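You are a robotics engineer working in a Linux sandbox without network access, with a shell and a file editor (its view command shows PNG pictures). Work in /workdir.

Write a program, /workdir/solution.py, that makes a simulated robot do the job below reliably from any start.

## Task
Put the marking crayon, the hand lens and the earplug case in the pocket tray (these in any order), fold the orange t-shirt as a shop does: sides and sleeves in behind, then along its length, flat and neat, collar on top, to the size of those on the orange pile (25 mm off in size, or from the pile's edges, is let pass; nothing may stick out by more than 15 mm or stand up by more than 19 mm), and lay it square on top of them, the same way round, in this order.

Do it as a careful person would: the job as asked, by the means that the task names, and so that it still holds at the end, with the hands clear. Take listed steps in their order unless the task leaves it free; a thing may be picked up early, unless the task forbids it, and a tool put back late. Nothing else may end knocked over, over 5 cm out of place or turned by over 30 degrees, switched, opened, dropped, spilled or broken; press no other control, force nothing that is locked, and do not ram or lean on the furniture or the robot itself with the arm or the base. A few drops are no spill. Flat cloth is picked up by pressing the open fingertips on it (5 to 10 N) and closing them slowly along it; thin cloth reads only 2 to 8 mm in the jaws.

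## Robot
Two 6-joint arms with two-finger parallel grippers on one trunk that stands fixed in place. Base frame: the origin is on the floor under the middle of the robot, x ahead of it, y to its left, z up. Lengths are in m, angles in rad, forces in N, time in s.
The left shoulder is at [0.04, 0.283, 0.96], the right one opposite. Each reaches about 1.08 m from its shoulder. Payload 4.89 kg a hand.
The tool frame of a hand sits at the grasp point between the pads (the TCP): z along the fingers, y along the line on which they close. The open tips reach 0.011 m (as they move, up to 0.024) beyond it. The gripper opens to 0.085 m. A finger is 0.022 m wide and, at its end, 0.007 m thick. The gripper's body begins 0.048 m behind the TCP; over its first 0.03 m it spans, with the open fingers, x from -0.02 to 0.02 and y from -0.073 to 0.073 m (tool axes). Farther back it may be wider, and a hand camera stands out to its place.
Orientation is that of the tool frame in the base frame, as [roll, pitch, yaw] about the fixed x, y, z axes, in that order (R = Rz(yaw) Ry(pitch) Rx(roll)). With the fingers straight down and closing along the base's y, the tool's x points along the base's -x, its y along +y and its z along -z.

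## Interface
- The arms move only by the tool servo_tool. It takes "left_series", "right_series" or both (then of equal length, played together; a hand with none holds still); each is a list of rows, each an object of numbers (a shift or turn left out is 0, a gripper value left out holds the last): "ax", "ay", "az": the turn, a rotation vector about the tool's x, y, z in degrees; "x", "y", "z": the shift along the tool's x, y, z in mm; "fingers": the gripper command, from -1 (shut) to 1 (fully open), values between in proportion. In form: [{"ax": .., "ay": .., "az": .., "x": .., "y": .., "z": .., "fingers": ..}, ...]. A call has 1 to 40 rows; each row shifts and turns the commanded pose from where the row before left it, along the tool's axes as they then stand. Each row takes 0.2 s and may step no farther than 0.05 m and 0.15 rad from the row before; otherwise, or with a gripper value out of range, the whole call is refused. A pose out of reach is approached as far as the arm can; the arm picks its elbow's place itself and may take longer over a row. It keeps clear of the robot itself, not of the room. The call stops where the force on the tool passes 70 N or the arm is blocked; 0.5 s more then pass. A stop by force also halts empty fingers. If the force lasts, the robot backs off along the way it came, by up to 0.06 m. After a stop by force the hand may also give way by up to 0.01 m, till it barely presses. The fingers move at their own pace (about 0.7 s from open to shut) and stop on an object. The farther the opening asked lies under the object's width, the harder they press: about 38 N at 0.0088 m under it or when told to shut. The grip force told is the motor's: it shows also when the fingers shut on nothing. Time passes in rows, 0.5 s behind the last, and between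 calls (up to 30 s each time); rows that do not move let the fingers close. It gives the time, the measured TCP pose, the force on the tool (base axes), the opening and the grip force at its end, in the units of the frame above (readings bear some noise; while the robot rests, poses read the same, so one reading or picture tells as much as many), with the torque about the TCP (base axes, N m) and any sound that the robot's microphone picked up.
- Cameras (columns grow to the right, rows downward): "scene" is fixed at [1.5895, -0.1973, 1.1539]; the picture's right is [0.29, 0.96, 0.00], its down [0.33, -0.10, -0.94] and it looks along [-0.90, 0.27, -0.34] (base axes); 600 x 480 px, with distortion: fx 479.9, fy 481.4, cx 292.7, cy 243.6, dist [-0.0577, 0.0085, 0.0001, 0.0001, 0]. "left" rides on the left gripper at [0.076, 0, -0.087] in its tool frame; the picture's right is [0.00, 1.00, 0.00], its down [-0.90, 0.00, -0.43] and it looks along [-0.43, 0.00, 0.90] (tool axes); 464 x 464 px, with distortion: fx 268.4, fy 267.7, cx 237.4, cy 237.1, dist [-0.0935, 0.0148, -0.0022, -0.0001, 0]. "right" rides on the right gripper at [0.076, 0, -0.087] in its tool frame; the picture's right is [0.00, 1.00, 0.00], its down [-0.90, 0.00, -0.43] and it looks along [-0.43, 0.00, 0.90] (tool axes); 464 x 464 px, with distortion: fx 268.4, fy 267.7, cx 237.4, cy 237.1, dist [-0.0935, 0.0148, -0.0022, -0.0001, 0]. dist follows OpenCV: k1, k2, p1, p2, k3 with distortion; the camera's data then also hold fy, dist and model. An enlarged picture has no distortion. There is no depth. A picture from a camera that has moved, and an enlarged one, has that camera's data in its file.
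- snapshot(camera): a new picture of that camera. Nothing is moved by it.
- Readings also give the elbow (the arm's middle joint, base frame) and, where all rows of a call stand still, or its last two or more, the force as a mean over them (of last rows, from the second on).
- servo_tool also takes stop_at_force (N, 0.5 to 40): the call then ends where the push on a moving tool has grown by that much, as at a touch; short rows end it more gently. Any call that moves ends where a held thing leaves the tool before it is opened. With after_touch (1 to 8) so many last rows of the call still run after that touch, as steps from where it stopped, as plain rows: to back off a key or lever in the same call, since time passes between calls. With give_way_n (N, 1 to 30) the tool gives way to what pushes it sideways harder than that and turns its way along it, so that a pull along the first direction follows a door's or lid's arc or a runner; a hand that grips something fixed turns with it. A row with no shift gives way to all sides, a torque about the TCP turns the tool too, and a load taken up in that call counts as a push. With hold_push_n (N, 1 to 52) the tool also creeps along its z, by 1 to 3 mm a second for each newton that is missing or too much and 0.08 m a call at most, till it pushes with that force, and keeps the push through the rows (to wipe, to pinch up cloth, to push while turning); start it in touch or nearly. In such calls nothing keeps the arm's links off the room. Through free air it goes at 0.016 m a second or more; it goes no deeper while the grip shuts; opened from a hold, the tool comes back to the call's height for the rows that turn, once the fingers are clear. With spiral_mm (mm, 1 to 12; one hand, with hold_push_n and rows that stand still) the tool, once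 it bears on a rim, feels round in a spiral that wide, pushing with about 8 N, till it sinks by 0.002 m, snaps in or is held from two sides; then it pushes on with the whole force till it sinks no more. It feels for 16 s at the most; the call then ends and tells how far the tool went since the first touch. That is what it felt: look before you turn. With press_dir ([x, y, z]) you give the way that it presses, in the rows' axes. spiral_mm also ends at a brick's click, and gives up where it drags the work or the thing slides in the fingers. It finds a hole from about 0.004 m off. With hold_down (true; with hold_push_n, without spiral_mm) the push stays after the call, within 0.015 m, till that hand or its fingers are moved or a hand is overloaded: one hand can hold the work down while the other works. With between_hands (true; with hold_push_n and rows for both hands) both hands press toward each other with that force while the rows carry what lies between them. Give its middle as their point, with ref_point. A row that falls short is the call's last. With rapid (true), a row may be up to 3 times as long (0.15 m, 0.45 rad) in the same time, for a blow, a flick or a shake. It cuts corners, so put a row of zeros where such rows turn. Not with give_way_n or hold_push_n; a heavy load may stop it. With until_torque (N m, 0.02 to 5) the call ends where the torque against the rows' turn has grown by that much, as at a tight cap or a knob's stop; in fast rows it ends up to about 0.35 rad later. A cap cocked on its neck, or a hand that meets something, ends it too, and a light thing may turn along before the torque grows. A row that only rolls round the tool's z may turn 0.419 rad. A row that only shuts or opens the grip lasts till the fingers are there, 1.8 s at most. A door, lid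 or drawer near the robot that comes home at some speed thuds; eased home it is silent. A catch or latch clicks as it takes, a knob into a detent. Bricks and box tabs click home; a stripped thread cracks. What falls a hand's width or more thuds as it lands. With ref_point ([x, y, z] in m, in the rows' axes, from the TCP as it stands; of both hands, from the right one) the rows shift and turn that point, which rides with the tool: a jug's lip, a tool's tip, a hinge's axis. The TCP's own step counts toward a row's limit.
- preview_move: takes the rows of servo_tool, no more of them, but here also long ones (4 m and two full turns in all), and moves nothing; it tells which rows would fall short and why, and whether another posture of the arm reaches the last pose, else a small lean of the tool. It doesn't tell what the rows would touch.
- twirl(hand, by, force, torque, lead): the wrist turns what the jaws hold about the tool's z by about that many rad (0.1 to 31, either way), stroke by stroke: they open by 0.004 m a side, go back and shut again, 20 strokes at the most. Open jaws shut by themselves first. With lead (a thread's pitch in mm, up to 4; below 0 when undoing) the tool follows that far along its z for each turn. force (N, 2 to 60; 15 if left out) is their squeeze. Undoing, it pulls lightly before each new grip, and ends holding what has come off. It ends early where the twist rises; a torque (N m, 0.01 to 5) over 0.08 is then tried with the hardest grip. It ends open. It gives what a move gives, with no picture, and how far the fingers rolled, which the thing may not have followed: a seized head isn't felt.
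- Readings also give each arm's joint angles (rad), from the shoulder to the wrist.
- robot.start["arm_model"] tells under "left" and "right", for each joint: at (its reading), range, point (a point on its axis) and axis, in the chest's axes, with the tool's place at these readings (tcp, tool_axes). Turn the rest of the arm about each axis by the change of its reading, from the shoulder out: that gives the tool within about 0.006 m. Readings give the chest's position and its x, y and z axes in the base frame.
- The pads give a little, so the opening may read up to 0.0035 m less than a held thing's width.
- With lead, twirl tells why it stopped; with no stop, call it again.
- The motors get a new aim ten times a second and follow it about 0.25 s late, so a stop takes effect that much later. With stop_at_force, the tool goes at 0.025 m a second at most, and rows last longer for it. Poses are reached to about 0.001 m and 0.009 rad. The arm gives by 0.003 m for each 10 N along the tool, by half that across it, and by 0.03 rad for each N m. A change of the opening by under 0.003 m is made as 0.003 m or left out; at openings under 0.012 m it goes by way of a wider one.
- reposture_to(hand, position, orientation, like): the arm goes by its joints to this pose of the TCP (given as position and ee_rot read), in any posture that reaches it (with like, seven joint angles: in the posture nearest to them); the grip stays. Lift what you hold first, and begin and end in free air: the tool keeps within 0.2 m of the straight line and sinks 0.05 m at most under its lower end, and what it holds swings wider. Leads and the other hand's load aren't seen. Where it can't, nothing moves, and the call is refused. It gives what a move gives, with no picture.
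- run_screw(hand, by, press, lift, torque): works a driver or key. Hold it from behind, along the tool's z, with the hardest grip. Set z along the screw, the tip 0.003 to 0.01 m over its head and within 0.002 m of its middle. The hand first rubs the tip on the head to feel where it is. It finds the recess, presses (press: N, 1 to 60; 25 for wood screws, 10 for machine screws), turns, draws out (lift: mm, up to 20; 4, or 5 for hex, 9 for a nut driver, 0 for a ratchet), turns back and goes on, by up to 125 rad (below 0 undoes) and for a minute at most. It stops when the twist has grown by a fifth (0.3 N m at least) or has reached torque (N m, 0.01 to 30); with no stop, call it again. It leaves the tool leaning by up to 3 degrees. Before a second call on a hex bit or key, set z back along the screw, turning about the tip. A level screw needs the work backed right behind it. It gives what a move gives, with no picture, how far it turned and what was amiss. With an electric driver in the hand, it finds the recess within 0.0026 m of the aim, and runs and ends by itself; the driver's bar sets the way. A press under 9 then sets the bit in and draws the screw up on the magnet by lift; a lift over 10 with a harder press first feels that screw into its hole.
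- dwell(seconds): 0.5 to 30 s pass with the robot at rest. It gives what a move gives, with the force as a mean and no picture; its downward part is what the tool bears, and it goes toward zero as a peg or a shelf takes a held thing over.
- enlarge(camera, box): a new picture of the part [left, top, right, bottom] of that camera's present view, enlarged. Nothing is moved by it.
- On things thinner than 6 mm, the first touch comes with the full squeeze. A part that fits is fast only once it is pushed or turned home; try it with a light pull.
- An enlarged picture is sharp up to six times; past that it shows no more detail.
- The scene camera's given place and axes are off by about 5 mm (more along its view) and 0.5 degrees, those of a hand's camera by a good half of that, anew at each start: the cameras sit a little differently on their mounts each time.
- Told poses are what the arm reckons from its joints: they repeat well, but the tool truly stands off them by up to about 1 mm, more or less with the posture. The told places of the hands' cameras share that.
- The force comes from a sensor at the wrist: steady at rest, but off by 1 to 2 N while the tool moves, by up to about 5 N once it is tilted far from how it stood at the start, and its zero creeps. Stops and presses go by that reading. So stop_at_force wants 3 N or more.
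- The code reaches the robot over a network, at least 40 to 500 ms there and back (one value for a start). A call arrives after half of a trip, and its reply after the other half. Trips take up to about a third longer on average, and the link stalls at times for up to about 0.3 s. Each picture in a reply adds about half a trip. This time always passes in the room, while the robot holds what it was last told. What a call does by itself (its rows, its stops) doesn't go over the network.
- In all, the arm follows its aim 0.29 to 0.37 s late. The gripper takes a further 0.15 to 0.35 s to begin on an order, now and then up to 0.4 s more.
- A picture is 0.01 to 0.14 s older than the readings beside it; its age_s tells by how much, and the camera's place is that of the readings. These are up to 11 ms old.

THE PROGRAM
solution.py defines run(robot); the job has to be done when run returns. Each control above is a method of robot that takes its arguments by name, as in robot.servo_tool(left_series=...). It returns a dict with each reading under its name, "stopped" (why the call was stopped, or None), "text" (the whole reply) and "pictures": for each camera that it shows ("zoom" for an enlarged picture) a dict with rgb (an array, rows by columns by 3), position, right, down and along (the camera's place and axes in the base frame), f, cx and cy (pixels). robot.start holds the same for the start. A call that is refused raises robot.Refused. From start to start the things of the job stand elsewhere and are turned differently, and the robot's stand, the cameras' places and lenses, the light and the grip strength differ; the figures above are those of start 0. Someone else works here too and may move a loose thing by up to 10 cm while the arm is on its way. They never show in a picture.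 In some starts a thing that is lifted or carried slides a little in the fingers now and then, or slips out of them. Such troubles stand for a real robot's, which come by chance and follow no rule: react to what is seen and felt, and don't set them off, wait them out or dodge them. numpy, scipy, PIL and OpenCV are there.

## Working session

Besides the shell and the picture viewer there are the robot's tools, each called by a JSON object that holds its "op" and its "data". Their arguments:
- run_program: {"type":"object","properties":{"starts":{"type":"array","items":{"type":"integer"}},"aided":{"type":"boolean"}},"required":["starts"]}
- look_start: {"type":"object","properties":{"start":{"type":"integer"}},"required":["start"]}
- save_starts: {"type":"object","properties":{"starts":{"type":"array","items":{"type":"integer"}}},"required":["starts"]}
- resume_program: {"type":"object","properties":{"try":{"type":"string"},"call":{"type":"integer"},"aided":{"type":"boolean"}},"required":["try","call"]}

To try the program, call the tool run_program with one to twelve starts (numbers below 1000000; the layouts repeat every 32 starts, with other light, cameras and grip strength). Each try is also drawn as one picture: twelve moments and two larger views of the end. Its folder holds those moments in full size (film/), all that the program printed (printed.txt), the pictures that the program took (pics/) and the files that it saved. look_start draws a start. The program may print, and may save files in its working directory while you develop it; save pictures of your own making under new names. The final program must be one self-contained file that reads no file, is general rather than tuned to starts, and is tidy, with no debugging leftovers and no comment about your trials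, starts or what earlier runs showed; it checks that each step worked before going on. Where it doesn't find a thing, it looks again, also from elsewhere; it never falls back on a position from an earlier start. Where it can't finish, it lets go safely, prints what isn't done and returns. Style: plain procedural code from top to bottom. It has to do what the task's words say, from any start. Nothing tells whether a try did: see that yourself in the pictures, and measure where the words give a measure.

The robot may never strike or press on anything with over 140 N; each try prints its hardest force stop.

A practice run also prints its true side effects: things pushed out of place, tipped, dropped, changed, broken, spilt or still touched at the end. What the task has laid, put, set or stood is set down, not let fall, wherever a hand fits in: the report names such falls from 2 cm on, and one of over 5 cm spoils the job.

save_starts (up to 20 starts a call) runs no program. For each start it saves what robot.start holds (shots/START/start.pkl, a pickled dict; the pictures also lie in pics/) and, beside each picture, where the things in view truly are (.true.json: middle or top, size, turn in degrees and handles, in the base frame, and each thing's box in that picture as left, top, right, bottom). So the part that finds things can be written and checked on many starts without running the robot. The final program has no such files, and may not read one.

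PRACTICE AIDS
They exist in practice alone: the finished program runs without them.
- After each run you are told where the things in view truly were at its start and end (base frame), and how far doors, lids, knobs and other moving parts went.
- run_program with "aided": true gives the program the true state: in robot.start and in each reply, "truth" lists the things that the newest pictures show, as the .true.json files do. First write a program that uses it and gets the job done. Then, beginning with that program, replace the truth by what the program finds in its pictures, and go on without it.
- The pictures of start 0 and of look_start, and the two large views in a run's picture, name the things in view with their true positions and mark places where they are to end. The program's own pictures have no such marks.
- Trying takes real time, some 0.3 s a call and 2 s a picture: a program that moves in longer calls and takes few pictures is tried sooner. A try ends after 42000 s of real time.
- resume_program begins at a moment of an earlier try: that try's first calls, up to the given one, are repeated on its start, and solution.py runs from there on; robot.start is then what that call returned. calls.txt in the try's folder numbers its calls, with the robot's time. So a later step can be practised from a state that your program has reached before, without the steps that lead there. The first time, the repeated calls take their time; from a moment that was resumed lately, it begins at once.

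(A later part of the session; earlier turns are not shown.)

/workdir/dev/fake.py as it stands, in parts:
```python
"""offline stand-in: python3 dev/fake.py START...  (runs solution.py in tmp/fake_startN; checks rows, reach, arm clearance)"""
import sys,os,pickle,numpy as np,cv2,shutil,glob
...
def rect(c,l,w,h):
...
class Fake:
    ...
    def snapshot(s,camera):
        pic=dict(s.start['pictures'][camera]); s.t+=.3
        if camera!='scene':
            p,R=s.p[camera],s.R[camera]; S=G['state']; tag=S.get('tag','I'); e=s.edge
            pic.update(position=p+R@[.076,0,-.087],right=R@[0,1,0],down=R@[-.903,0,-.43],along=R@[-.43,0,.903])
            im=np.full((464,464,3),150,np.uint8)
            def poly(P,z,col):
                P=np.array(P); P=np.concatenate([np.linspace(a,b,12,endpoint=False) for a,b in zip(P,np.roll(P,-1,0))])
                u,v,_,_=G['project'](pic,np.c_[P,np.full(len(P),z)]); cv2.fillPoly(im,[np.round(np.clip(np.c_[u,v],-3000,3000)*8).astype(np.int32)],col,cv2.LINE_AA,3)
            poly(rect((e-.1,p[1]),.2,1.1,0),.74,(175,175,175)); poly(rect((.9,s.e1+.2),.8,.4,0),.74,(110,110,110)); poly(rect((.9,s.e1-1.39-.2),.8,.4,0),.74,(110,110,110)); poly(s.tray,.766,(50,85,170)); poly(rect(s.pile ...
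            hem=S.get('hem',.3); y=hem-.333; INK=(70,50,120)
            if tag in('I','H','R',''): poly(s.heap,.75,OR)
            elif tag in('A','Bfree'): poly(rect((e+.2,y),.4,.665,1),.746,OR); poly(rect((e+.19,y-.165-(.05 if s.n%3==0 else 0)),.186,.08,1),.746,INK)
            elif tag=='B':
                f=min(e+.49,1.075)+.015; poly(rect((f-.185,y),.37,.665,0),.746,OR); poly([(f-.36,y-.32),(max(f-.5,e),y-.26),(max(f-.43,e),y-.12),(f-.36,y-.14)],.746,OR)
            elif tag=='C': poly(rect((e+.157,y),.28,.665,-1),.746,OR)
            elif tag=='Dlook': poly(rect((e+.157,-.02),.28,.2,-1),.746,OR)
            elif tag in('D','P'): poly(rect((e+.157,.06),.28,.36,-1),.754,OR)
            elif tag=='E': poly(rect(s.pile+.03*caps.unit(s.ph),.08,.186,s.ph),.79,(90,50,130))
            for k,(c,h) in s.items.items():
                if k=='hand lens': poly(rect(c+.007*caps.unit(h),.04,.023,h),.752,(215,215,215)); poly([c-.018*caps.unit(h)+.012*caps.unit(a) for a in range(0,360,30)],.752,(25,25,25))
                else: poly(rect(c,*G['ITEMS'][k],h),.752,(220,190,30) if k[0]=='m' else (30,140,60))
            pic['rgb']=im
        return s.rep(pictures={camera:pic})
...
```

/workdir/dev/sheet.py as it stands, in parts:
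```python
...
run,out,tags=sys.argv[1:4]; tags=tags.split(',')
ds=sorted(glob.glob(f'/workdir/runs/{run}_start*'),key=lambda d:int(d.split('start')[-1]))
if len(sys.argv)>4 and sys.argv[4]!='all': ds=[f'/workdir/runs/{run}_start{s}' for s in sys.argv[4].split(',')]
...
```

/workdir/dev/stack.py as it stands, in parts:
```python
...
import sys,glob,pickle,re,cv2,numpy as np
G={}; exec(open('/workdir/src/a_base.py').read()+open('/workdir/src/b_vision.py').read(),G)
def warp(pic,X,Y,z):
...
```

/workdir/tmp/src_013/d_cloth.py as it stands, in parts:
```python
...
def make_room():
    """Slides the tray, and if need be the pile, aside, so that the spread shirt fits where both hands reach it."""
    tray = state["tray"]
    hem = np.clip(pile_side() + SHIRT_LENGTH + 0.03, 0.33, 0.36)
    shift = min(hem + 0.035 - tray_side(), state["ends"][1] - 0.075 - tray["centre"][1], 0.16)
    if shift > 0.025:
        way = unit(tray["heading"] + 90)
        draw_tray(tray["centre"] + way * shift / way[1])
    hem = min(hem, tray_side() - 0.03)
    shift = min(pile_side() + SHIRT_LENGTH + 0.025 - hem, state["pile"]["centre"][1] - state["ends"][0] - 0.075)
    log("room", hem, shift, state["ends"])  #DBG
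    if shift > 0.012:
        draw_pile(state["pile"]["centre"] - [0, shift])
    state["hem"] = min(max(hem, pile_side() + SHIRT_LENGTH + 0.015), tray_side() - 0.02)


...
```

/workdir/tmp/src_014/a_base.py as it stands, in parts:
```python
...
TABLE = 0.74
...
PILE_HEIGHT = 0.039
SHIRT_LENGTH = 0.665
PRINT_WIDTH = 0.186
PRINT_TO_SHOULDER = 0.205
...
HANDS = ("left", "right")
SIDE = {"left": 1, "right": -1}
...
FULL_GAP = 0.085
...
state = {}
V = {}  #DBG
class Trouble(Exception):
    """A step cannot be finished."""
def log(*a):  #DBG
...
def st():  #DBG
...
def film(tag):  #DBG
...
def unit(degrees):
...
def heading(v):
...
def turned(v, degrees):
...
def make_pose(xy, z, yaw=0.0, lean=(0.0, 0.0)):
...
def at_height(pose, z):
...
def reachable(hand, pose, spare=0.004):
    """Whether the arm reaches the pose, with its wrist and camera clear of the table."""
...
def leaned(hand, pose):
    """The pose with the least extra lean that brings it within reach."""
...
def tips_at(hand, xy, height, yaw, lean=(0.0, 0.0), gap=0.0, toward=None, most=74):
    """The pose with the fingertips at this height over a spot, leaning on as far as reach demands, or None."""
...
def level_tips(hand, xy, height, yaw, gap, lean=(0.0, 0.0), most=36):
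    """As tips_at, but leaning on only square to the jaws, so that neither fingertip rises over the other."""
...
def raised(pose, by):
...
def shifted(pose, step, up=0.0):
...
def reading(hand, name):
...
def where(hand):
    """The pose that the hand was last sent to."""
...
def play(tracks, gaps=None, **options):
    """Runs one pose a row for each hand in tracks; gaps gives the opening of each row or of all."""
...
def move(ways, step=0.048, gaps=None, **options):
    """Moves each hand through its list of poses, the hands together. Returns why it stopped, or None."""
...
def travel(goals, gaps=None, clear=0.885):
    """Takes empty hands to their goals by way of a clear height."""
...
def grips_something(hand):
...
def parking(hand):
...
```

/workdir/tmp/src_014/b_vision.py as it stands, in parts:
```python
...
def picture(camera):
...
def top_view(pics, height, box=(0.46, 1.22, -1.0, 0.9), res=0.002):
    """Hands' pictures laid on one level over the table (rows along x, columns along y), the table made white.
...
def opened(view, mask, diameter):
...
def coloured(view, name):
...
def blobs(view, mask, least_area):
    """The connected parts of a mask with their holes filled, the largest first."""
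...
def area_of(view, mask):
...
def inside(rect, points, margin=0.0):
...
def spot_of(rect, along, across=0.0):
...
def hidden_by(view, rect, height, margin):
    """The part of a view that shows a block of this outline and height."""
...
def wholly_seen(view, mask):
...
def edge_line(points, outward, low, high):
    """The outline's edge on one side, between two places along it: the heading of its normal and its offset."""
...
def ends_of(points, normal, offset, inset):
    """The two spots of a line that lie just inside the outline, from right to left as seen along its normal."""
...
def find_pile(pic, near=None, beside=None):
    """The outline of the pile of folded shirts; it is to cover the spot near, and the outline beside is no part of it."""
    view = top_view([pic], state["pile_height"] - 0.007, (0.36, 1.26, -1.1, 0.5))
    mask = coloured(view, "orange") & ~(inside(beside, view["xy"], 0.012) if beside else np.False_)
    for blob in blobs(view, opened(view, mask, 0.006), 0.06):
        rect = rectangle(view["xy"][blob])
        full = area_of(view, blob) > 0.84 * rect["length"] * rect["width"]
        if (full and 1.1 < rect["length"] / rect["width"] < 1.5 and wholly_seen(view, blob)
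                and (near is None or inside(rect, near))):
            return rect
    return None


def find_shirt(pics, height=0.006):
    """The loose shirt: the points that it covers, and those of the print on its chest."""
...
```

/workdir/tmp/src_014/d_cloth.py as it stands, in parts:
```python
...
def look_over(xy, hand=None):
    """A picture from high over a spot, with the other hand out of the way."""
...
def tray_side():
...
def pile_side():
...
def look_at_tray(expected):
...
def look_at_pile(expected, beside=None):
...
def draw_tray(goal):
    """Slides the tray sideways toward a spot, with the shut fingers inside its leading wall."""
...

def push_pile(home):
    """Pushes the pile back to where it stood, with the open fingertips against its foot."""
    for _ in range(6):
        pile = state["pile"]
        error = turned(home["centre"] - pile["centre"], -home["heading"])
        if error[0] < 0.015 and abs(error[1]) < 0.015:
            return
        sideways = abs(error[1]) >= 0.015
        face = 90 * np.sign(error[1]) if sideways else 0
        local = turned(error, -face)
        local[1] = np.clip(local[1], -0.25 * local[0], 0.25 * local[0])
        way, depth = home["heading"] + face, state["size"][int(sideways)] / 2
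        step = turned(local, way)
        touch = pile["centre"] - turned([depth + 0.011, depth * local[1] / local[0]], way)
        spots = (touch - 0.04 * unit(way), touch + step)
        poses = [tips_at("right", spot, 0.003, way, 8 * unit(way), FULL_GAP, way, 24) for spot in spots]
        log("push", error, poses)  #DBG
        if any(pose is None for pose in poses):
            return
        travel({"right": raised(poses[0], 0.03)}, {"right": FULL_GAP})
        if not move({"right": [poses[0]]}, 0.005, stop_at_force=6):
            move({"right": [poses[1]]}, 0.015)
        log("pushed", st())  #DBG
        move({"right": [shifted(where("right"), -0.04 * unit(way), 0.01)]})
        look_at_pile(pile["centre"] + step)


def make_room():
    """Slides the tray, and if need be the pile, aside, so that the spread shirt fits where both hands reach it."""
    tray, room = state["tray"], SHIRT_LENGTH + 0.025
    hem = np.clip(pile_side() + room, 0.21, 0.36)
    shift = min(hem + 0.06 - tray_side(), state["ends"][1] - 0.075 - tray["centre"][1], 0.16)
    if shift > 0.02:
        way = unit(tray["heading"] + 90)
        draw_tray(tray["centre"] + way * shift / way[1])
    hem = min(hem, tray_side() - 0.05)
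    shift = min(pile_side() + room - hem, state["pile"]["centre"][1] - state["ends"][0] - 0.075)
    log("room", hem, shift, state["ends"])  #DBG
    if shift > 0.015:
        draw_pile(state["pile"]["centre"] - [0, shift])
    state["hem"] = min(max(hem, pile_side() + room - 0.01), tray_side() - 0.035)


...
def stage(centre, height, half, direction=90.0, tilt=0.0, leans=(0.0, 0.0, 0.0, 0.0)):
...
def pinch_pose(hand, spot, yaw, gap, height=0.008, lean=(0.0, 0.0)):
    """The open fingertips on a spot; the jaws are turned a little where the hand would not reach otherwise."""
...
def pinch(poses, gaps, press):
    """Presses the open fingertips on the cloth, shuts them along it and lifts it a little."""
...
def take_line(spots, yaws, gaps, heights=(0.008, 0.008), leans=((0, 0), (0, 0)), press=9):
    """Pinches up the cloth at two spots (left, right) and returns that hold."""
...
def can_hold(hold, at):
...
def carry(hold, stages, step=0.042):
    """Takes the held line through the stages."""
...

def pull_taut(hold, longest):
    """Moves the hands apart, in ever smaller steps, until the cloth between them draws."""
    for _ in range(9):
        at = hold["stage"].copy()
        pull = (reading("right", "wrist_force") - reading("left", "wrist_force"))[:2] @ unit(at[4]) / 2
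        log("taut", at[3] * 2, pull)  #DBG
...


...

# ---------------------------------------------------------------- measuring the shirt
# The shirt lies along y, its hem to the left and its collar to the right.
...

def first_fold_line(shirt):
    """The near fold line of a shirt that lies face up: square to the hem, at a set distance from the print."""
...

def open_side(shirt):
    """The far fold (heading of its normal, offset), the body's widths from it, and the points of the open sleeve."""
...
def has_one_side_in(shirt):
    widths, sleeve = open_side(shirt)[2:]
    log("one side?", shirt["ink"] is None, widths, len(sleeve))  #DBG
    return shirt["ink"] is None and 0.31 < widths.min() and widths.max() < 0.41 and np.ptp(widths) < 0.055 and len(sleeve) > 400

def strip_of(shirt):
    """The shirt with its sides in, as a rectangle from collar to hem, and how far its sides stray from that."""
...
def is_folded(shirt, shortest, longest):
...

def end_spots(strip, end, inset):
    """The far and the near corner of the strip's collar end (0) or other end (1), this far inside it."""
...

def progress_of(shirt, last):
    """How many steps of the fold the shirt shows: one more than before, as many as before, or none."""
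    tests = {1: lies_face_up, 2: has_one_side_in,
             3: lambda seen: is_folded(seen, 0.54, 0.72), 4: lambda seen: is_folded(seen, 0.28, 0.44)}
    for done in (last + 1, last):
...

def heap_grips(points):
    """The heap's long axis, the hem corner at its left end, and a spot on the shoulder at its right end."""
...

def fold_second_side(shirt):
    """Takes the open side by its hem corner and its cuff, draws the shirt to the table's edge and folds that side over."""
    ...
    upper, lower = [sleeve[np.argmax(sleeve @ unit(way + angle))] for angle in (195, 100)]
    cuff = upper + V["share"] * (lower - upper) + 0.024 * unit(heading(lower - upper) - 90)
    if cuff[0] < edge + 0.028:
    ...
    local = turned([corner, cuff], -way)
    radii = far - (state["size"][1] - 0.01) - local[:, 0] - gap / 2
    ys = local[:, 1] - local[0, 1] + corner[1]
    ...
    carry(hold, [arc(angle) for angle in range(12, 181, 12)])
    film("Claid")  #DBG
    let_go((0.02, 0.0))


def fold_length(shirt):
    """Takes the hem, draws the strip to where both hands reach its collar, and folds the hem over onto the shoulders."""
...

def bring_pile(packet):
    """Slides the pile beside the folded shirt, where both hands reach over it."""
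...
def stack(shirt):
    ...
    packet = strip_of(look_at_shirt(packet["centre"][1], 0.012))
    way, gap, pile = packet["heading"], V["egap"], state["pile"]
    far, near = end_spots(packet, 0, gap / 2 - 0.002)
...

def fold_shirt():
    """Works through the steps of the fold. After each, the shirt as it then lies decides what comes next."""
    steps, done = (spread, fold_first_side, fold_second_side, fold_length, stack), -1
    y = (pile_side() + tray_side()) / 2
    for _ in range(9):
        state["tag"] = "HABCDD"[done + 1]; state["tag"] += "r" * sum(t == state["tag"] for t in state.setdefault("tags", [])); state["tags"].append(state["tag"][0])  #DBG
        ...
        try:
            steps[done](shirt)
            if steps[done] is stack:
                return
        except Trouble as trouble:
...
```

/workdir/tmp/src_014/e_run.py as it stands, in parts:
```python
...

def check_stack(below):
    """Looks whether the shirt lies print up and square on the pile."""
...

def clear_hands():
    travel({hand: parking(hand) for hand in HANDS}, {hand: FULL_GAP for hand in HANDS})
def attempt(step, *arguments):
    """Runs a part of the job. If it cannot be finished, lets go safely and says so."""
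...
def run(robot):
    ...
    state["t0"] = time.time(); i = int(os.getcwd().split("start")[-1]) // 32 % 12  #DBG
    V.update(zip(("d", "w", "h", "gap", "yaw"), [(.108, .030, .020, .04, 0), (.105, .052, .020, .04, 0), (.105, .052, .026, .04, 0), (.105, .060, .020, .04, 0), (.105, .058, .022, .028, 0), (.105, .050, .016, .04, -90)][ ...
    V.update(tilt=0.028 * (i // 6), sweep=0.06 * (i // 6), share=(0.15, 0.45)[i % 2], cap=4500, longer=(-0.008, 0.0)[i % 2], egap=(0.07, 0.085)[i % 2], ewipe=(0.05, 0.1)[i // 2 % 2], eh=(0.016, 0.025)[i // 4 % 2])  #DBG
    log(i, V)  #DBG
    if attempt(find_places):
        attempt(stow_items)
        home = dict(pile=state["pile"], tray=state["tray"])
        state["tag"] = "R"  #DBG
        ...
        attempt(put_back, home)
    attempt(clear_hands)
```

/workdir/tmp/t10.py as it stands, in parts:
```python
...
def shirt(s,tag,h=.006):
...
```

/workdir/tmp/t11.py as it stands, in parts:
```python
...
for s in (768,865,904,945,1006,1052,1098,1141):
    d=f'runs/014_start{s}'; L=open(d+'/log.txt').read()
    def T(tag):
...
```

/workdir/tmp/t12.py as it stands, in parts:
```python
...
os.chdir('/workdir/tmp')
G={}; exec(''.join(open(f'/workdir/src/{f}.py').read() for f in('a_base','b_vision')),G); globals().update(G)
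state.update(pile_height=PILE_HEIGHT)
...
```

View /workdir/tmp/s.png

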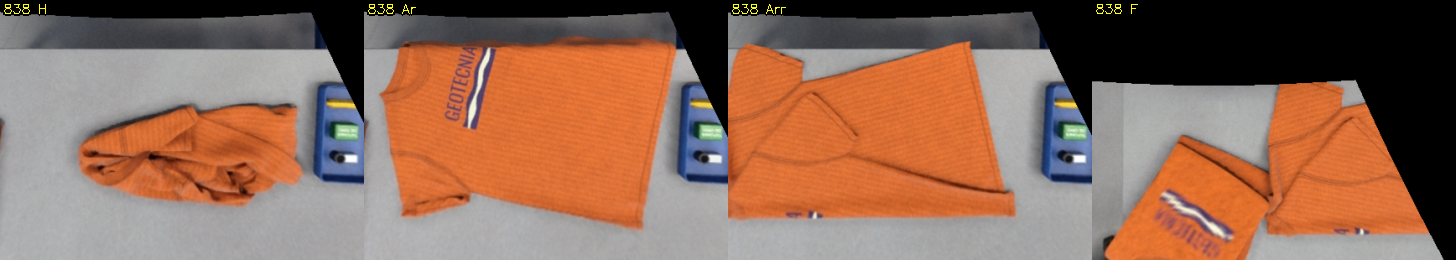

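```bash
cd /workdir && python3 - <<'E'
import re
def sub(s,a,b,new):
    i=s.index(a); j=s.index(b,i); return s[:i]+new+s[j:]
def rep(s,a,b):
    assert s.count(a)==1,(a,s.count(a)); return s.replace(a,b)
s=open('src/a_base.py').read()
s=rep(s,"SHIRT_LENGTH = 0.665","SHIRT_LENGTH = 0.69")
open('src/a_base.py','w').write(s)

s=open('src/b_vision.py').read()
s=rep(s,'''        full = area_of(view, blob) > 0.84 * rect["length"] * rect["width"]
        if (full and 1.1 < rect["length"] / rect["width"] < 1.5 and wholly_seen(view, blob)
''','''        full = area_of(view, blob) > 0.78 * rect["length"] * rect["width"]
        if (full and rect["length"] < min(0.45, 1.55 * rect["width"]) and wholly_seen(view, blob)
''')
open('src/b_vision.py','w').write(s)

s=open('src/d_cloth.py').read()
s=sub(s,"def push_pile(home):","def make_room():",'''def push_pile(home):
    """Pushes the pile back to where it stood, with the open fingertips against its foot."""
    for _ in range(8):
        pile = state["pile"]
        error = turned(home["centre"] - pile["centre"], -home["heading"])
        if error[0] < 0.012 and abs(error[1]) < 0.02:
            return
        sideways = abs(error[1]) >= max(0.02, 0.3 * error[0])
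        face = 90 * np.sign(error[1]) if sideways else 0
        local = turned(error, -face)
        local[1] = np.clip(local[1], -0.25 * local[0], 0.25 * local[0])
        way, depth = home["heading"] + face, state["size"][int(sideways)] / 2
        step = turned(local, way)
        touch = pile["centre"] - turned([depth + 0.008, depth * local[1] / local[0]], way)
        spots = (touch - 0.045 * unit(way), touch + step)
        poses = [tips_at("right", spot, 0.003, way, 8 * unit(way), FULL_GAP, way, 24) for spot in spots]
        log("push", error)  #DBG
        if any(pose is None for pose in poses):
            return
        travel({"right": raised(poses[0], 0.03)}, {"right": FULL_GAP})
        if not move({"right": [poses[0]]}, 0.005, stop_at_force=6):
            move({"right": [poses[1]]}, 0.02)
        log("pushed", st())  #DBG
        move({"right": [shifted(where("right"), -0.04 * unit(way), 0.01)]})
        look_at_pile(pile["centre"] + step)


''')
s=rep(s,"SHIRT_LENGTH + 0.025","SHIRT_LENGTH + 0.01")
s=sub(s,"def pull_taut(hold, longest):","# ---------------------------------------------------------------- measuring",'''def pull_taut(hold):
    """Moves the hands apart, in ever smaller steps, until the cloth between them draws."""
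    for _ in range(10):
        at = hold["stage"].copy()
        pull = (reading("right", "wrist_force") - reading("left", "wrist_force"))[:2] @ unit(at[4]) / 2
        log("taut", at[3] * 2, pull)  #DBG
        if pull > 1.2 or 2 * at[3] > SHIRT_LENGTH - 0.06:
            return
        at[3] += np.clip((0.31 - at[3]) / 3, 0.006, 0.018)
        carry(hold, [at])


def let_go(wipe=(0.0, 0.0), rise=0.004, hands=HANDS):
    """Opens the hands and draws them off the cloth: along it, which unrolls what was pinched up, and then upward."""
    play({hand: [raised(where(hand), up) for up in (0.0005, 0.001, 0.0015, 0.002)] for hand in hands},
         {hand: 0.03 for hand in hands})
    ways = {}
    for hand in hands:
        options = [leaned(hand, shifted(where(hand), np.multiply(wipe, share), rise)) for share in (1, 0.8, 0.6, 0.4, 0)]
        end = next((pose for pose in options if reachable(hand, pose)), options[-1])
        ways[hand] = [end, leaned(hand, raised(end, 0.05))]
    move(ways, 0.03)


def trail(hand):
    """Lifts the cloth that one hand holds high over the table and lays it out toward that hand's side."""
    start, x, y = where(hand), state["edge"] + 0.24, state["hem"] - SHIRT_LENGTH / 2
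    path = ((start[:2], 0.58), ((x, y - 0.12 * SIDE[hand]), 0.58), ((x, y + 0.2 * SIDE[hand]), 0.14), ((x, y + 0.28 * SIDE[hand]), 0.07))
    move({hand: [leaned(hand, make_pose(xy, TABLE + height, start[3])) for xy, height in path]})


def lay_down():
    """After a mishap, lowers whatever the hands still hold onto the table and lets go of it."""
    holding = [hand for hand in HANDS if grips_something(hand)]
    for hand in HANDS:
        if hand not in holding:
            move({hand: [leaned(hand, raised(where(hand), 0.06))]}, gaps={hand: FULL_GAP})
            travel({hand: parking(hand)})
    if not holding:
        return
    middle = np.mean([where(hand) for hand in holding], 0)
    if middle[2] > TABLE + 0.13 and len(holding) == 1 and "hem" in state:
        trail(holding[0])
    elif middle[2] > TABLE + 0.13 or middle[0] < state["edge"]:
        step = np.array([state["edge"] + 0.32 - middle[0], 0.0])
        for share, z in ((0.6, max(middle[2], TABLE + 0.1)), (0.4, TABLE + 0.085)):
            move({hand: [leaned(hand, at_height(shifted(where(hand), share * step), z))] for hand in holding})
    move({hand: [leaned(hand, at_height(where(hand), TABLE + 0.036))] for hand in holding}, 0.005, stop_at_force=6)
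    let_go(hands=holding)


def draw_over_edge(hold):
    """Stretches the hanging shirt, lowers it before the table and draws it flat over the table's edge."""
    pull_taut(hold)
    film(state["tag"] + "hang")  #DBG
    edge, left = state["edge"], state["hem"] - 0.018
    half = min(hold["stage"][3], (left - pile_side() - 0.035) / 2)
    y, far = left - half, min(edge + 0.49, 1.075)
    while not can_hold(hold, stage((far + 0.035, y), 0.008, half)) and far > edge + 0.3:
        far -= 0.005
    carry(hold, [stage((edge - 0.12, y), 0.1, half), stage((edge + 0.02, y), 0.05, half),
                 stage((edge + 0.27, y), 0.025, half), stage((far, y), 0.008, half)], 0.048)
    log("laid", where("left"), where("right"))  #DBG
    let_go((0.02, 0.0))


def turn_over(spots, way):
    """Hangs the shirt from two spots along its length, so that what lies nearer falls behind, and lays its other face up."""
    hold = take_line(spots, (way - 180, way), (0.05, 0.05))
    x, half, edge = hold["stage"][0], hold["stage"][3], state["edge"]
    y = state["hem"] - 0.018 - half
    carry(hold, [stage((x + 0.05, y), 0.15, half), stage((x + 0.05, y), 0.42, half), stage((edge - 0.12, y), 0.48, half + 0.008)], 0.048)
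    draw_over_edge(hold)


''')
s=sub(s,"def first_fold_line(shirt):","def open_side(shirt):",'''def near_side(points):
    """The side of the body that is nearest to the robot: the heading of its normal and its offset."""
    hem = points[:, 1].max()
    return edge_line(points, 180, 0.05 - hem, 0.37 - hem)


def first_fold_line(shirt):
    """The near fold line of a shirt that lies face up: along its length, at a set distance from the print."""
    points, ink = shirt["points"], shirt["ink"]
    low, high = -ink[:, 0].max(), -ink[:, 0].min()
    ways = near_side(points)[0] - 90, edge_line(ink, 90, low + 0.015, high - 0.01)[0], edge_line(points, 90, low, high + 0.1)[0]
    way = np.median(ways)
    log("ways", np.array(ways))  #DBG
    return way + 90, np.percentile(ink @ unit(way + 90), 99.5) + (state["size"][1] - PRINT_WIDTH) / 2


def lies_face_up(shirt):
    """Whether the shirt lies spread with its print up, its near side straight and its near shoulder not tucked under."""
    if shirt["ink"] is None or shirt["area"] < 0.2:
        return False
    normal, offset = first_fold_line(shirt)
    ends = ends_of(shirt["points"], normal, offset, 0.0)
    along, across = turned(shirt["points"], 90 - normal).T
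    ink = turned(shirt["ink"], 90 - normal)
    flaps = [across[np.abs(along.max() - back - along) < 0.02].max() - offset for back in (0.1, 0.2, 0.3)]
    tuck = PRINT_TO_SHOULDER - np.percentile(ink[:, 0], 99) + ends[1] @ unit(normal - 90)
    log("face up?", shirt["area"], normal, np.array(flaps), "tuck", tuck, "ink", np.ptp(ink[:, 1]), np.array(ends))  #DBG
    return (abs(normal - 180) < 22 and 0.05 < min(flaps) and max(flaps) < 0.13 and tuck < 0.03
            and np.ptp(ink[:, 1]) > 0.65 * PRINT_WIDTH and min(end[0] for end in ends) > state["edge"] + 0.03)


''')
s=rep(s,"0.31 < widths.min() and widths.max() < 0.41 and np.ptp(widths) < 0.055","0.34 < widths.min() and widths.max() < 0.425 and np.ptp(widths) < 0.04")
s=sub(s,"def end_spots(strip, end, inset):","def progress_of","")
s=rep(s,"is_folded(seen, 0.54, 0.72), 4: lambda seen: is_folded(seen, 0.28, 0.44)","is_folded(seen, 0.63, 0.74), 4: lambda seen: is_folded(seen, 0.33, 0.44)")
s=sub(s,"def heap_grips(points):","def fold_second_side",'''def open_heap(points):
    """Lifts the heap by the hem corner at its left end and the shoulder near its right end, and draws it flat."""
    middle, edge = points.mean(0), state["edge"]
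    axis = heading(np.linalg.svd(points - middle, full_matrices=False)[2][0]) % 180
    local = turned(points - middle, -axis)
    along, reach = local[:, 0].min() + 0.105, local @ unit(-35)
    corner = local[reach > reach.max() - 0.025].mean(0)
    shoulder = along, local[np.abs(local[:, 0] - along) < 0.006, 1].max() - 0.05
    height = max(0.016 - 0.006 * state["heap_tries"], 0.004)
    state["heap_tries"] += 1
    hold = take_line(middle + turned([corner, shoulder], axis), (axis - 180, axis - 90), (0.03, 0.04), (0.003, height), press=0)
    state["heap_tries"] = None
    hold["twist"] = [-180.0, -90.0]
    lifted, half, y = hold["stage"] + 0.13 * np.eye(10)[2], hold["stage"][3] + 0.025, state["hem"] - SHIRT_LENGTH / 2
    carry(hold, [lifted, stage((edge + 0.04, y), 0.5, half - 0.005), stage((edge - 0.13, y), 0.46, half)], 0.048)
    draw_over_edge(hold)


def draw_out(points):
    """Lifts a shirt that lies short by its right end and lays it out at full length."""
    spot = points[points[:, 1] < points[:, 1].min() + 0.012]
    spot = spot[np.argmin(np.abs(spot[:, 0] - max(np.median(spot[:, 0]), state["edge"] + 0.03)))] + [0, 0.008]
    travel({"left": parking("left")})
    pinch({"right": pinch_pose("right", spot, 0, 0.045)}, {"right": 0.045}, 9)
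    trail("right")
    lay_down()


def spread(shirt):
    """One step toward a shirt that lies flat and face up. Each time it is turned over, its far side hangs out."""
    points = shirt["points"]
    if state["heap_tries"] is not None and shirt["area"] < 0.14:
        return open_heap(points)
    if np.ptp(points[:, 1]) < 0.48:
        return draw_out(points)
    normal, offset = near_side(points)
    if abs(normal - 180) < 22:
        for inset in np.arange(0.025, 0.16, 0.01):
            spots = ends_of(points, normal, offset - inset, 0.018)
            if min(spots[0][0], spots[1][0]) > state["edge"] + 0.03 and spots[0][1] - spots[1][1] > 0.85 * np.ptp(points[:, 1]) - 0.06:
                return turn_over(spots, normal - 90)
    points = points[points[:, 0] > state["edge"] + 0.012]
    return turn_over([points[np.argmax(points @ unit(way))] - 0.025 * unit(way) for way in (135, 245)], 90)


def fold_first_side(shirt):
    """Turns the shirt face down about its near fold line, which leaves that side folded in."""
    normal, offset = first_fold_line(shirt)
    turn_over(ends_of(shirt["points"], normal, offset, 0.018), normal - 90)


''')
s=rep(s,'cuff = upper + V["share"] * (lower - upper)','cuff = upper + 0.15 * (lower - upper)')
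s=rep(s,'radii = far - (state["size"][1] - 0.01) - local[:, 0] - gap / 2','radii = far - (state["size"][1] + np.array([-0.012, 0.002])) - local[:, 0] - gap / 2')
s=rep(s,'''    film("Claid")  #DBG
    let_go((0.02, 0.0))''','''    film("Claid")  #DBG
    let_go((V["cwipe"], 0.0), V["crise"])''')
s=sub(s,"def fold_length(shirt):","def bring_pile",'''def find_collar_end(start, way, expected):
    """Where the strip's collar end and its middle now lie, along and across a line through start."""
    view = top_view([picture("right")], 0.01)
    along, across = np.moveaxis(turned(view["xy"] - start, -way), -1, 0)
    part = coloured(view, "orange") & (np.abs(along - expected) < 0.14) & (np.abs(across) < 0.2)
    found = blobs(view, opened(view, part & ~hidden_by(view, state["pile"], PILE_HEIGHT, 0.01), 0.006), 0.002)
    if not found:
        raise Trouble("the collar cannot be made out")
    collar = along[found[0] & (np.abs(across) < 0.095)].min(initial=expected + 0.14)
    sides = across[found[0] & (np.abs(along - collar - 0.065) < 0.012)]
    log("collar", expected, collar, sides.min(), sides.max(), start)  #DBG
    whole = len(sides) and abs(np.ptp(sides) - state["size"][1]) < 0.03
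    return collar, (sides.min() + sides.max()) / 2 if whole else 0.0


def fold_length(shirt):
    """Takes the hem, draws the strip to where both hands reach its collar, and folds the hem over onto the shoulders."""
    strip = strip_of(shirt)
    length, way, gap, inset = state["size"][0] + 0.02, strip["heading"], 0.055, 0.018
    along, across = turned(strip["points"] - strip["centre"], -way).T
    sides = across[np.abs(strip["length"] / 2 - 0.05 - along) < 0.015]
    spots = [spot_of(strip, strip["length"] / 2 - inset, place) for place in (sides.min() + 0.026, sides.max() - 0.026)]
    hold = take_line(spots, (way - 90, way - 90), (gap, gap), leans=((0, 0), 30 * unit(way - 90)), press=10)
    start, half = hold["stage"][:2], hold["stage"][3]
    state["strip_length"] = strip["length"]

    def at(along, height, apart=0.0, aside=0.0):
        return stage(start + turned([along, aside], way), height, half, way - 90, leans=apart * np.array([0, -12, -8, 30]))

    free = strip["length"] - inset - gap / 2 - length
    collar, lift = min(tray_side() - 0.035 - length, -0.12) - start[1], 0.22 - start[1]
    carry(hold, [at(-0.04, 0.14, 0.6), at(lift, strip["length"] + 0.05 - lift + collar, 1)], 0.035)
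    film("Dlift")  #DBG
    carry(hold, [at(collar + length - 0.03, free, 1), at(collar + 0.19, 0.17)], 0.035)
    state["tag"] = "Dlook"  #DBG
    collar, middle = find_collar_end(start, way, collar)
    end, aside = collar + length - free + 0.02, middle + 0.005
    carry(hold, [at(end + 0.04, 0.075, 0, aside), at(end, V["dh"], 0, aside)], 0.03)
    film("Dlaid")  #DBG
    let_go(-V["dwipe"] * unit(way), 0.0)


''')
s=sub(s,"    way, gap, pile = packet[\"heading\"], V[\"egap\"]","def fold_shirt",'''    way, length, pile = packet["heading"], packet["length"], state["pile"]
    depth = np.clip(2 * length - state["strip_length"] + 0.044, 0.108, 0.14)
    hang, half, tip = length - depth, packet["width"] / 2 - 0.028, 5 * unit(way)
    spots = [spot_of(packet, depth - (FULL_GAP + length) / 2, side * half) for side in (1, -1)]
    hold = take_line(spots, (way - 90, way - 90), (FULL_GAP, FULL_GAP), leans=(tip + 30 * unit(way - 90), tip), press=10)
    start = hold["stage"][:2]

    def over_table(along, height):
        return stage(start + along * unit(way), height, half, way + 90, leans=(-4, -16, 0, 0))

    def over_pile(along, height):
        return stage(spot_of(pile, along + 0.021 - length / 2), PILE_HEIGHT + height, half, pile["heading"] + 90.5)

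    log("hang", hang, length, depth)  #DBG
    carry(hold, [over_table(0.04, 0.14), over_table(0.1, hang + 0.1)], 0.035)
    film("Elift")  #DBG
    carry(hold, [over_pile(-0.025 - V["drag"], hang + 0.06)], 0.03)
    film("Ehang")  #DBG
    carry(hold, [over_pile(-0.02 - V["drag"], hang - 0.025), over_pile(hang - 0.09 - V["drag"], 0.11),
                 over_pile(hang - 0.03 - V["drag"], 0.05), over_pile(hang - 0.003, 0.018)], 0.028)
    film("Elaid")  #DBG
    let_go(0.1 * unit(pile["heading"]))
    state["pile_height"] = PILE_HEIGHT + 0.015


''')
s=rep(s,'''    steps, done = (spread, fold_first_side, fold_second_side, fold_length, stack), -1
    y = (pile_side() + tray_side()) / 2
    for _ in range(9):''','''    make_room()
    steps, done = (spread, fold_first_side, fold_second_side, fold_length, stack), -1
    y, state["heap_tries"] = (pile_side() + tray_side()) / 2, 0
    for _ in range(16):''')
s=rep(s,'''        try:
            steps[done](shirt)
''','''        try:
            if done == 0 and state["hem"] - pile_side() < SHIRT_LENGTH - 0.06:
                make_room()
            steps[done](shirt)
''')
open('src/d_cloth.py','w').write(s)

s=open('src/e_run.py').read()
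s=sub(s,"def check_stack(below):","def clear_hands",'''def check_stack():
    """Looks whether the shirt lies print up, the right way round and within the outline that the bare pile had."""
    below = state["pile"]
    view = top_view([look_over(below["centre"], "right")], state["pile_height"], (0.4, 1.16, -1.0, 0.9))
    cv2.imwrite("E.png", np.clip(view["rgb"][..., ::-1] * 170, 0, 255).astype(np.uint8)); film("E")  #DBG
    cloth = opened(view, coloured(view, "orange"), 0.006)
    outside = area_of(view, cloth & ~inside(below, view["xy"], 0.028))
    printed = view["xy"][coloured(view, "purple") & inside(below, view["xy"])]
    log("stack", outside, len(printed), below)  #DBG
    stereo("S1")  #DBG
    if outside > 0.001 or len(printed) < 200 or (printed.mean(0) - below["centre"]) @ unit(below["heading"]) > 0.03:
        raise Trouble("the shirt does not lie square and face up on the pile")


def stereo(tag):  #DBG
    state["tag"] = tag; c = state["pile"]["centre"]  #DBG
    for dy in (-0.07, 0.07):  #DBG
        travel({"right": leaned("right", make_pose((min(c[0] - 0.03, 0.84), c[1] + dy), 1.08))}); picture("right")  #DBG
    film(tag)  #DBG
def pat_flat():
    """Pats the stacked shirt down with the fingertips, row by row from its chest to its fold."""
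    pile, gap, way = state["pile"], 0.07, []
    stereo("S2")  #DBG
    for row, along in enumerate(V["rows"]):
        for across in ((0.077, -0.077), (-0.045, 0.045))[row % 2]:
            pose = level_tips("right", spot_of(pile, along, across), PILE_HEIGHT + V["pat"], pile["heading"], gap)
            if pose is not None:
                way += [leaned("right", raised(pose, 0.05)), pose, pose, leaned("right", raised(pose, 0.05))]
    travel({"right": way[0] if way else None}, {"right": gap})
    if move({"right": way}, 0.03):
        raise Trouble("the shirt could not be patted flat")
    stereo("S3")  #DBG


def return_pile(home):
    state["tag"] = "F"  #DBG
    look_at_pile(state["pile"]["centre"])
    push_pile(home)
    if np.linalg.norm(state["pile"]["centre"] - home["centre"]) > 0.045:
        raise Trouble("the pile is not back in its place")


def return_tray(home):
    state["tag"] = "F"  #DBG
    look_at_tray(state["tray"]["centre"])
    draw_tray(home["centre"])
    if np.linalg.norm(state["tray"]["centre"] - home["centre"]) > 0.045:
        raise Trouble("the tray is not back in its place")


''')
s=sub(s,"    V.update(zip(","    log(i, V)",'''    V.update(cap=4200, dh=(0.015, 0.021)[i % 2], dwipe=0.055, cwipe=(0.02, 0.04)[i // 2 % 2], crise=(0.012, 0.0)[i // 2 % 2], drag=(0.0, 0.025)[i // 3 % 2], pat=(0.005, 0.01, 0.005)[i // 4])  #DBG
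    V["rows"] = (0.05, 0.0, -0.05, -0.1, -0.14) if i < 8 else (0.11, 0.07, 0.03, -0.01, -0.05, -0.08, -0.11, -0.135, -0.155)  #DBG
''')
s=sub(s,"        home = dict(pile","    attempt(clear_hands)",'''        pile, tray = state["pile"], state["tray"]
        state["tag"] = "R"  #DBG
        stacked = attempt(fold_shirt)
        if stacked:
            state["tag"] = "E"  #DBG
            attempt(check_stack)
        attempt(return_pile, pile)
        if stacked:
            attempt(pat_flat)
        attempt(return_tray, tray)
''')
open('src/e_run.py','w').write(s)
s=open('dev/fake.py').read()
s=s.replace("y=hem-.333","y=hem-.345").replace("rect((e+.2,y),.4,.665,1)","rect((e+.27,y),.46,.69,1)").replace("rect((e+.19,y-.165-(.05 if s.n%3==0 else 0)),.186,.08,1)","rect((e+.275,y-.18),.186,.08,1)").replace(".37,.665,0",".37,.69,0").replace(".28,.665,-1",".28,.69,-1").replace("rect((e+.157,.06),.28,.36,-1)","rect((e+.157,min(.07,s.tray[:,1].min()-.23)),.285,.385,-1)").replace("rect((e+.157,-.02),.28,.2,-1)","rect((e+.157,min(-.03,s.tray[:,1].min()-.33)),.28,.2,-1)").replace("s.pile+.03*caps.unit(s.ph)","s.pile-.03*caps.unit(s.ph)")
open('dev/fake.py','w').write(s)
E
python3 dev/build.py a_base b_vision c_items d_cloth e_run && V=1 python3 dev/fake.py 0 6 3 17 2>&1 | cut -c1-260
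```

```text
1441 lines
0 sim 327 s, 232 calls, clear (0.06, 'D') unreach 0 [] hem 0.32 slides 0 looks 5 [] 01234
    ('D', 140) (0.06, 4, 5, [0.86, 0.3, 0.89, -1.03, -0.0, 0.0], [0.62, 0.3, 0.88, -1.03, 30.0, -0.54], (5, 3))
    ('D', 141) (0.066, 0, 3, [0.86, 0.3, 0.86, -1.03, -0.0, 0.0], [0.62, 0.3, 0.86, -1.03, 30.0, -0.54], (5, 3))
    ('D', 142) (0.082, 0, 3, [0.86, 0.3, 0.8, -1.03, -0.0, 0.0], [0.62, 0.3, 0.8, -1.03, 30.0, -0.54], (5, 3))
    ('D', 143) (0.091, 0, 4, [0.86, 0.3, 0.77, -1.03, -0.0, 0.0], [0.62, 0.3, 0.77, -1.03, 30.0, -0.54], (5, 3))
    ('D', 144) (0.091, 0, 1, [0.86, 0.3, 0.77, -1.03, -0.0, 0.0], [0.62, 0.3, 0.77, -1.03, 30.0, -0.54], (5, 3))
    ('D', 145) (0.086, 1, 2, [0.86, 0.3, 0.79, -1.03, -0.0, 0.0], [0.62, 0.3, 0.79, -1.03, 30.0, -0.54], (5, 3))
    ('D', 146) (0.095, 0, 12, [0.86, 0.29, 0.82, -1.03, -0.0, -1.8], [0.62, 0.29, 0.82, -1.03, 28.8, 3.96], (5, 3))
    ('D', 154) (0.091, 2, 9, [0.79, 0.05, 0.91, -0.88, 1.58, -0.66], [0.61, -0.02, 0.93, -0.88, 27.42, -0.46], (2, 1))
    ('P', 175) (0.098, 10, 11, [0.61, 0.07, 1.13, -0.8, 26.07, -11.42], [0.85, 0.06, 1.13, -0.8, 18.37, 13.08], (1, 2))
    ('Elift', 177) (0.106, 0, 20, [0.6, 0.06, 1.13, -3.7, 26.34, -12.48], [0.84, 0.04, 1.13, -3.7, 15.95, 11.67], (1, 2))
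6 sim 340 s, 244 calls, clear (0.058, 'D') unreach 0 [] hem 0.26 slides 0 looks 6 [] 01234
    ('D', 159) (0.058, 5, 6, [0.91, 0.24, 0.88, -1.03, -0.0, -0.0], [0.67, 0.25, 0.88, -1.03, 30.0, -0.54], (5, 3))
    ('D', 160) (0.063, 0, 3, [0.91, 0.24, 0.86, -1.03, -0.0, -0.0], [0.67, 0.25, 0.86, -1.03, 30.0, -0.54], (5, 3))
    ('D', 161) (0.076, 0, 3, [0.91, 0.24, 0.8, -1.03, -0.0, -0.0], [0.67, 0.25, 0.8, -1.03, 30.0, -0.54], (5, 3))
    ('D', 162) (0.083, 0, 4, [0.91, 0.24, 0.77, -1.03, -0.0, -0.0], [0.67, 0.25, 0.77, -1.03, 30.0, -0.54], (5, 3))
    ('D', 163) (0.083, 0, 1, [0.91, 0.24, 0.77, -1.03, -0.0, -0.0], [0.67, 0.25, 0.77, -1.03, 30.0, -0.54], (5, 3))
    ('D', 164) (0.079, 1, 2, [0.91, 0.24, 0.79, -1.03, -0.0, -0.0], [0.67, 0.25, 0.79, -1.03, 30.0, -0.54], (5, 3))
    ('D', 165) (0.096, 0, 12, [0.91, 0.23, 0.82, -1.03, -0.0, -1.8], [0.67, 0.23, 0.82, -1.03, 28.8, 3.96], (5, 3))
    ('Dlift', 167) (0.115, 0, 11, [0.9, 0.23, 1.14, -1.03, 9.97, -12.8], [0.67, 0.22, 1.14, -1.03, 22.0, 29.46], (2, 1))
    ('Dlook', 169) (0.119, 0, 7, [0.9, 0.07, 0.91, -1.03, 3.87, -1.03], [0.66, 0.07, 0.91, -1.03, 30.0, -0.54], (5, 3))
    ('Dlaid', 172) (0.12, 3, 4, [0.89, -0.03, 0.83, -1.03, 9.36, -3.51], [0.65, -0.03, 0.83, -1.03, 30.0, -0.54], (2, 1))
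    ('D', 173) (0.079, 2, 10, [0.84, 0.05, 0.91, -0.9, 8.19, -3.07], [0.66, -0.02, 0.93, -0.9, 27.75, -0.47], (2, 1))
    ('P', 194) (0.084, 10, 11, [0.66, 0.07, 1.13, -0.88, 26.07, -11.46], [0.89, 0.05, 1.13, -0.88, 25.93, 15.74], (1, 2))
    ('Elift', 196) (0.098, 0, 17, [0.65, 0.06, 1.13, -6.56, 26.61, -13.52], [0.88, 0.02, 1.13, -6.56, 21.11, 12.84], (1, 2))
3 sim 355 s, 251 calls, clear (0.087, 'D') unreach 0 [] hem 0.18 slides 0 looks 6 [] 01234
    ('D', 159) (0.098, 5, 6, [0.86, 0.16, 0.89, -1.05, 0.0, 0.0], [0.62, 0.17, 0.88, -1.05, 30.0, -0.55], (5, 3))
    ('D', 160) (0.103, 0, 3, [0.86, 0.16, 0.86, -1.05, 0.0, 0.0], [0.62, 0.17, 0.86, -1.05, 30.0, -0.55], (5, 3))
    ('D', 161) (0.114, 0, 3, [0.86, 0.16, 0.8, -1.05, 0.0, 0.0], [0.62, 0.17, 0.8, -1.05, 30.0, -0.55], (5, 3))
    ('D', 164) (0.117, 1, 2, [0.86, 0.16, 0.79, -1.05, 0.0, 0.0], [0.62, 0.17, 0.79, -1.05, 30.0, -0.55], (5, 3))
    ('D', 173) (0.087, 2, 10, [0.8, -0.02, 0.91, -0.92, 7.82, -3.92], [0.61, -0.08, 0.93, -0.92, 27.75, -0.48], (2, 1))
    ('P', 194) (0.108, 10, 11, [0.61, 0.0, 1.13, -0.8, 26.07, -11.42], [0.85, -0.01, 1.13, -0.8, 13.25, 9.71], (1, 2))
17 sim 359 s, 259 calls, clear (0.074, 'D') unreach 0 [] hem 0.21 slides 1 looks 7 [] 01234
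    ('D', 167) (0.074, 5, 6, [0.91, 0.19, 0.89, -1.0, 0.0, -0.0], [0.67, 0.2, 0.88, -1.0, 30.0, -0.52], (5, 3))
    ('D', 168) (0.077, 0, 3, [0.91, 0.19, 0.86, -1.0, 0.0, -0.0], [0.67, 0.2, 0.86, -1.0, 30.0, -0.52], (5, 3))
    ('D', 169) (0.088, 0, 3, [0.91, 0.19, 0.8, -1.0, 0.0, -0.0], [0.67, 0.2, 0.8, -1.0, 30.0, -0.52], (5, 3))
    ('D', 170) (0.094, 0, 4, [0.91, 0.19, 0.77, -1.0, 0.0, -0.0], [0.67, 0.2, 0.77, -1.0, 30.0, -0.52], (5, 3))
    ('D', 171) (0.094, 0, 1, [0.91, 0.19, 0.77, -1.0, 0.0, -0.0], [0.67, 0.2, 0.77, -1.0, 30.0, -0.52], (5, 3))
    ('D', 172) (0.091, 1, 2, [0.91, 0.19, 0.79, -1.0, 0.0, -0.0], [0.67, 0.2, 0.79, -1.0, 30.0, -0.52], (5, 3))
    ('D', 173) (0.11, 0, 11, [0.91, 0.18, 0.82, -1.0, -0.0, -1.8], [0.67, 0.18, 0.82, -1.0, 28.8, 3.98], (5, 3))
    ('Dlift', 175) (0.119, 0, 10, [0.91, 0.22, 1.1, -1.0, 7.97, -12.73], [0.67, 0.21, 1.1, -1.0, 22.0, 29.48], (2, 1))
    ('Dlaid', 180) (0.115, 1, 4, [0.89, -0.07, 0.78, -1.0, 11.14, -4.45], [0.65, -0.07, 0.78, -1.0, 30.0, -0.52], (2, 1))
    ('D', 181) (0.074, 2, 10, [0.84, 0.01, 0.91, -0.87, 11.35, -4.59], [0.66, -0.05, 0.93, -0.87, 27.75, -0.46], (2, 1))
    ('P', 196) (0.12, 6, 7, [0.67, -0.07, 0.89, -0.95, 30.08, 4.5], [0.9, -0.07, 0.88, -0.95, 0.08, 5.0], (3, 5))
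    ('P', 202) (0.089, 10, 11, [0.66, 0.03, 1.13, -0.95, 26.08, -11.5], [0.89, 0.02, 1.13, -0.95, 22.56, 13.41], (1, 2))
    ('Elift', 204) (0.103, 0, 17, [0.65, 0.02, 1.13, -5.63, 26.58, -13.03], [0.88, -0.01, 1.13, -5.63, 17.54, 10.76], (1, 2))
```

```bash
cd /workdir && cat > dev/decide.py <<'E'
"""python3 dev/decide.py RUN out.png tags [starts]: what the present code makes of saved shirt pictures"""
import sys,glob,pickle,re,os,numpy as np,cv2
os.chdir('/workdir/tmp')
G={}; exec(''.join(open(f'/workdir/src/{f}.py').read() for f in('a_base','b_vision','c_items','d_cloth')),G); LOG=[]; G['log']=lambda *a:LOG.append(a)
globals().update(G)
class Got(Exception): pass
def take(spots,*a,**k): raise Got(spots)
G['take_line']=take; G['travel']=lambda *a,**k:None
def pin(poses,*a): raise Got([p[:2] for p in poses.values()])
G['pinch']=pin
run,out,tags=sys.argv[1:4]; cells=[]
for d in sorted(glob.glob(f'/workdir/runs/{run}_start*'),key=lambda d:int(d.split('start')[-1])):
    if len(sys.argv)>4 and d.split('start')[-1] not in sys.argv[4].split(','): continue
    L=open(d+'/log.txt').read(); edge=float(re.search(r'places ([\d.]+)',L)[1])
    for tag in tags.split(','):
        fs=[f for f in sorted(glob.glob(f'{d}/p*_{tag}_*.pkl')) if 'scene' not in f]
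        if not fs: continue
        pl=[m for m in re.finditer(r"\[\s*([-\d.]+)\s*,\s*([-\d.]+)\s*\]\), 'length': (0.3[\d.]+), 'width': ([\d.]+), 'heading': ([-\d.]+)",L.split('STEP')[0])][-1]
        v=list(map(float,pl.groups()))
        state.update(edge=edge,size=(.362,.282),pile=dict(centre=np.array(v[:2]),length=v[2],width=v[3],heading=v[4]),tag='x',heap_tries=0 if tag=='H' else None)
        pic=pickle.load(open(fs[-1],'rb'))[0]; sh=find_shirt([pic]); LOG.clear()
        im=cv2.imread('x.png'); txt=''
        if sh:
            done=progress_of(sh,'HABCD'.index(tag[0])-1); txt='-> %d'%done
            try: (spread,fold_first_side,fold_second_side,fold_length,lambda s:0)[done](sh)
            except Got as g:
                for p in g.args[0]: cv2.circle(im,(int((p[1]+1)/.002),int((p[0]-.46)/.002)),7,(0,255,0),2)
            except Trouble as t: txt+=' '+str(t)
        print(d.split('start')[-1],tag,txt,*[' '.join(str(np.round(v,3).tolist() if not isinstance(v,str) else v) for v in a[:8]) for a in LOG[:2] if a[0] in('ways','face up?','one side?')])
        im=cv2.resize(im[20:340,230:700],(376,256),interpolation=cv2.INTER_AREA); cv2.putText(im,d.split('start')[-1]+' '+tag+' '+txt,(3,250),0,.5,(0,255,255),1); cells.append(im)
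while len(cells)%6: cells.append(cells[0]*0)
cv2.imwrite('/workdir/'+out,np.vstack([np.hstack(cells[i:i+6]) for i in range(0,len(cells),6)]))
E
python3 dev/decide.py 014 tmp/s.png A,Ar,Arr,B | cut -c1-200
```

```text
768 A -> 1 ways [90.546, 90.0, 90.0] face up? 0.264 180.0 [0.086, 0.09, 0.084] tuck 0.009 ink 0.156Traceback (most recent call last):
  File "/workdir/dev/decide.py", line 29, in <module>
    print(d.split('start')[-1],tag,txt,*[' '.join(str(np.round(v,3).tolist() if not isinstance(v,str) else v) for v in a[:8]) for a in LOG[:2] if a[0] in('ways','face up?','one side?')])
                                         ~~~~~~~~^^^^^^^^^^^^^^^^^^^^^^^^^^^^^^^^^^^^^^^^^^^^^^^^^^^^^^^^^^^^^^^^^^^^^^^^^^^^
  File "/workdir/dev/decide.py", line 29, in <genexpr>
    print(d.split('start')[-1],tag,txt,*[' '.join(str(np.round(v,3).tolist() if not isinstance(v,str) else v) for v in a[:8]) for a in LOG[:2] if a[0] in('ways','face up?','one side?')])
                                                      ~~~~~~~~^^^^^
    return _wrapfunc(a, 'round', decimals=decimals, out=out)
    return _wrapit(obj, method, *args, **kwds)
    result = getattr(arr, method)(*args, **kwds)
numpy._core._exceptions._UFuncOutputCastingError: Cannot cast ufunc 'multiply' output from dtype('float64') to dtype('bool') with casting rule 'same_kind'
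```

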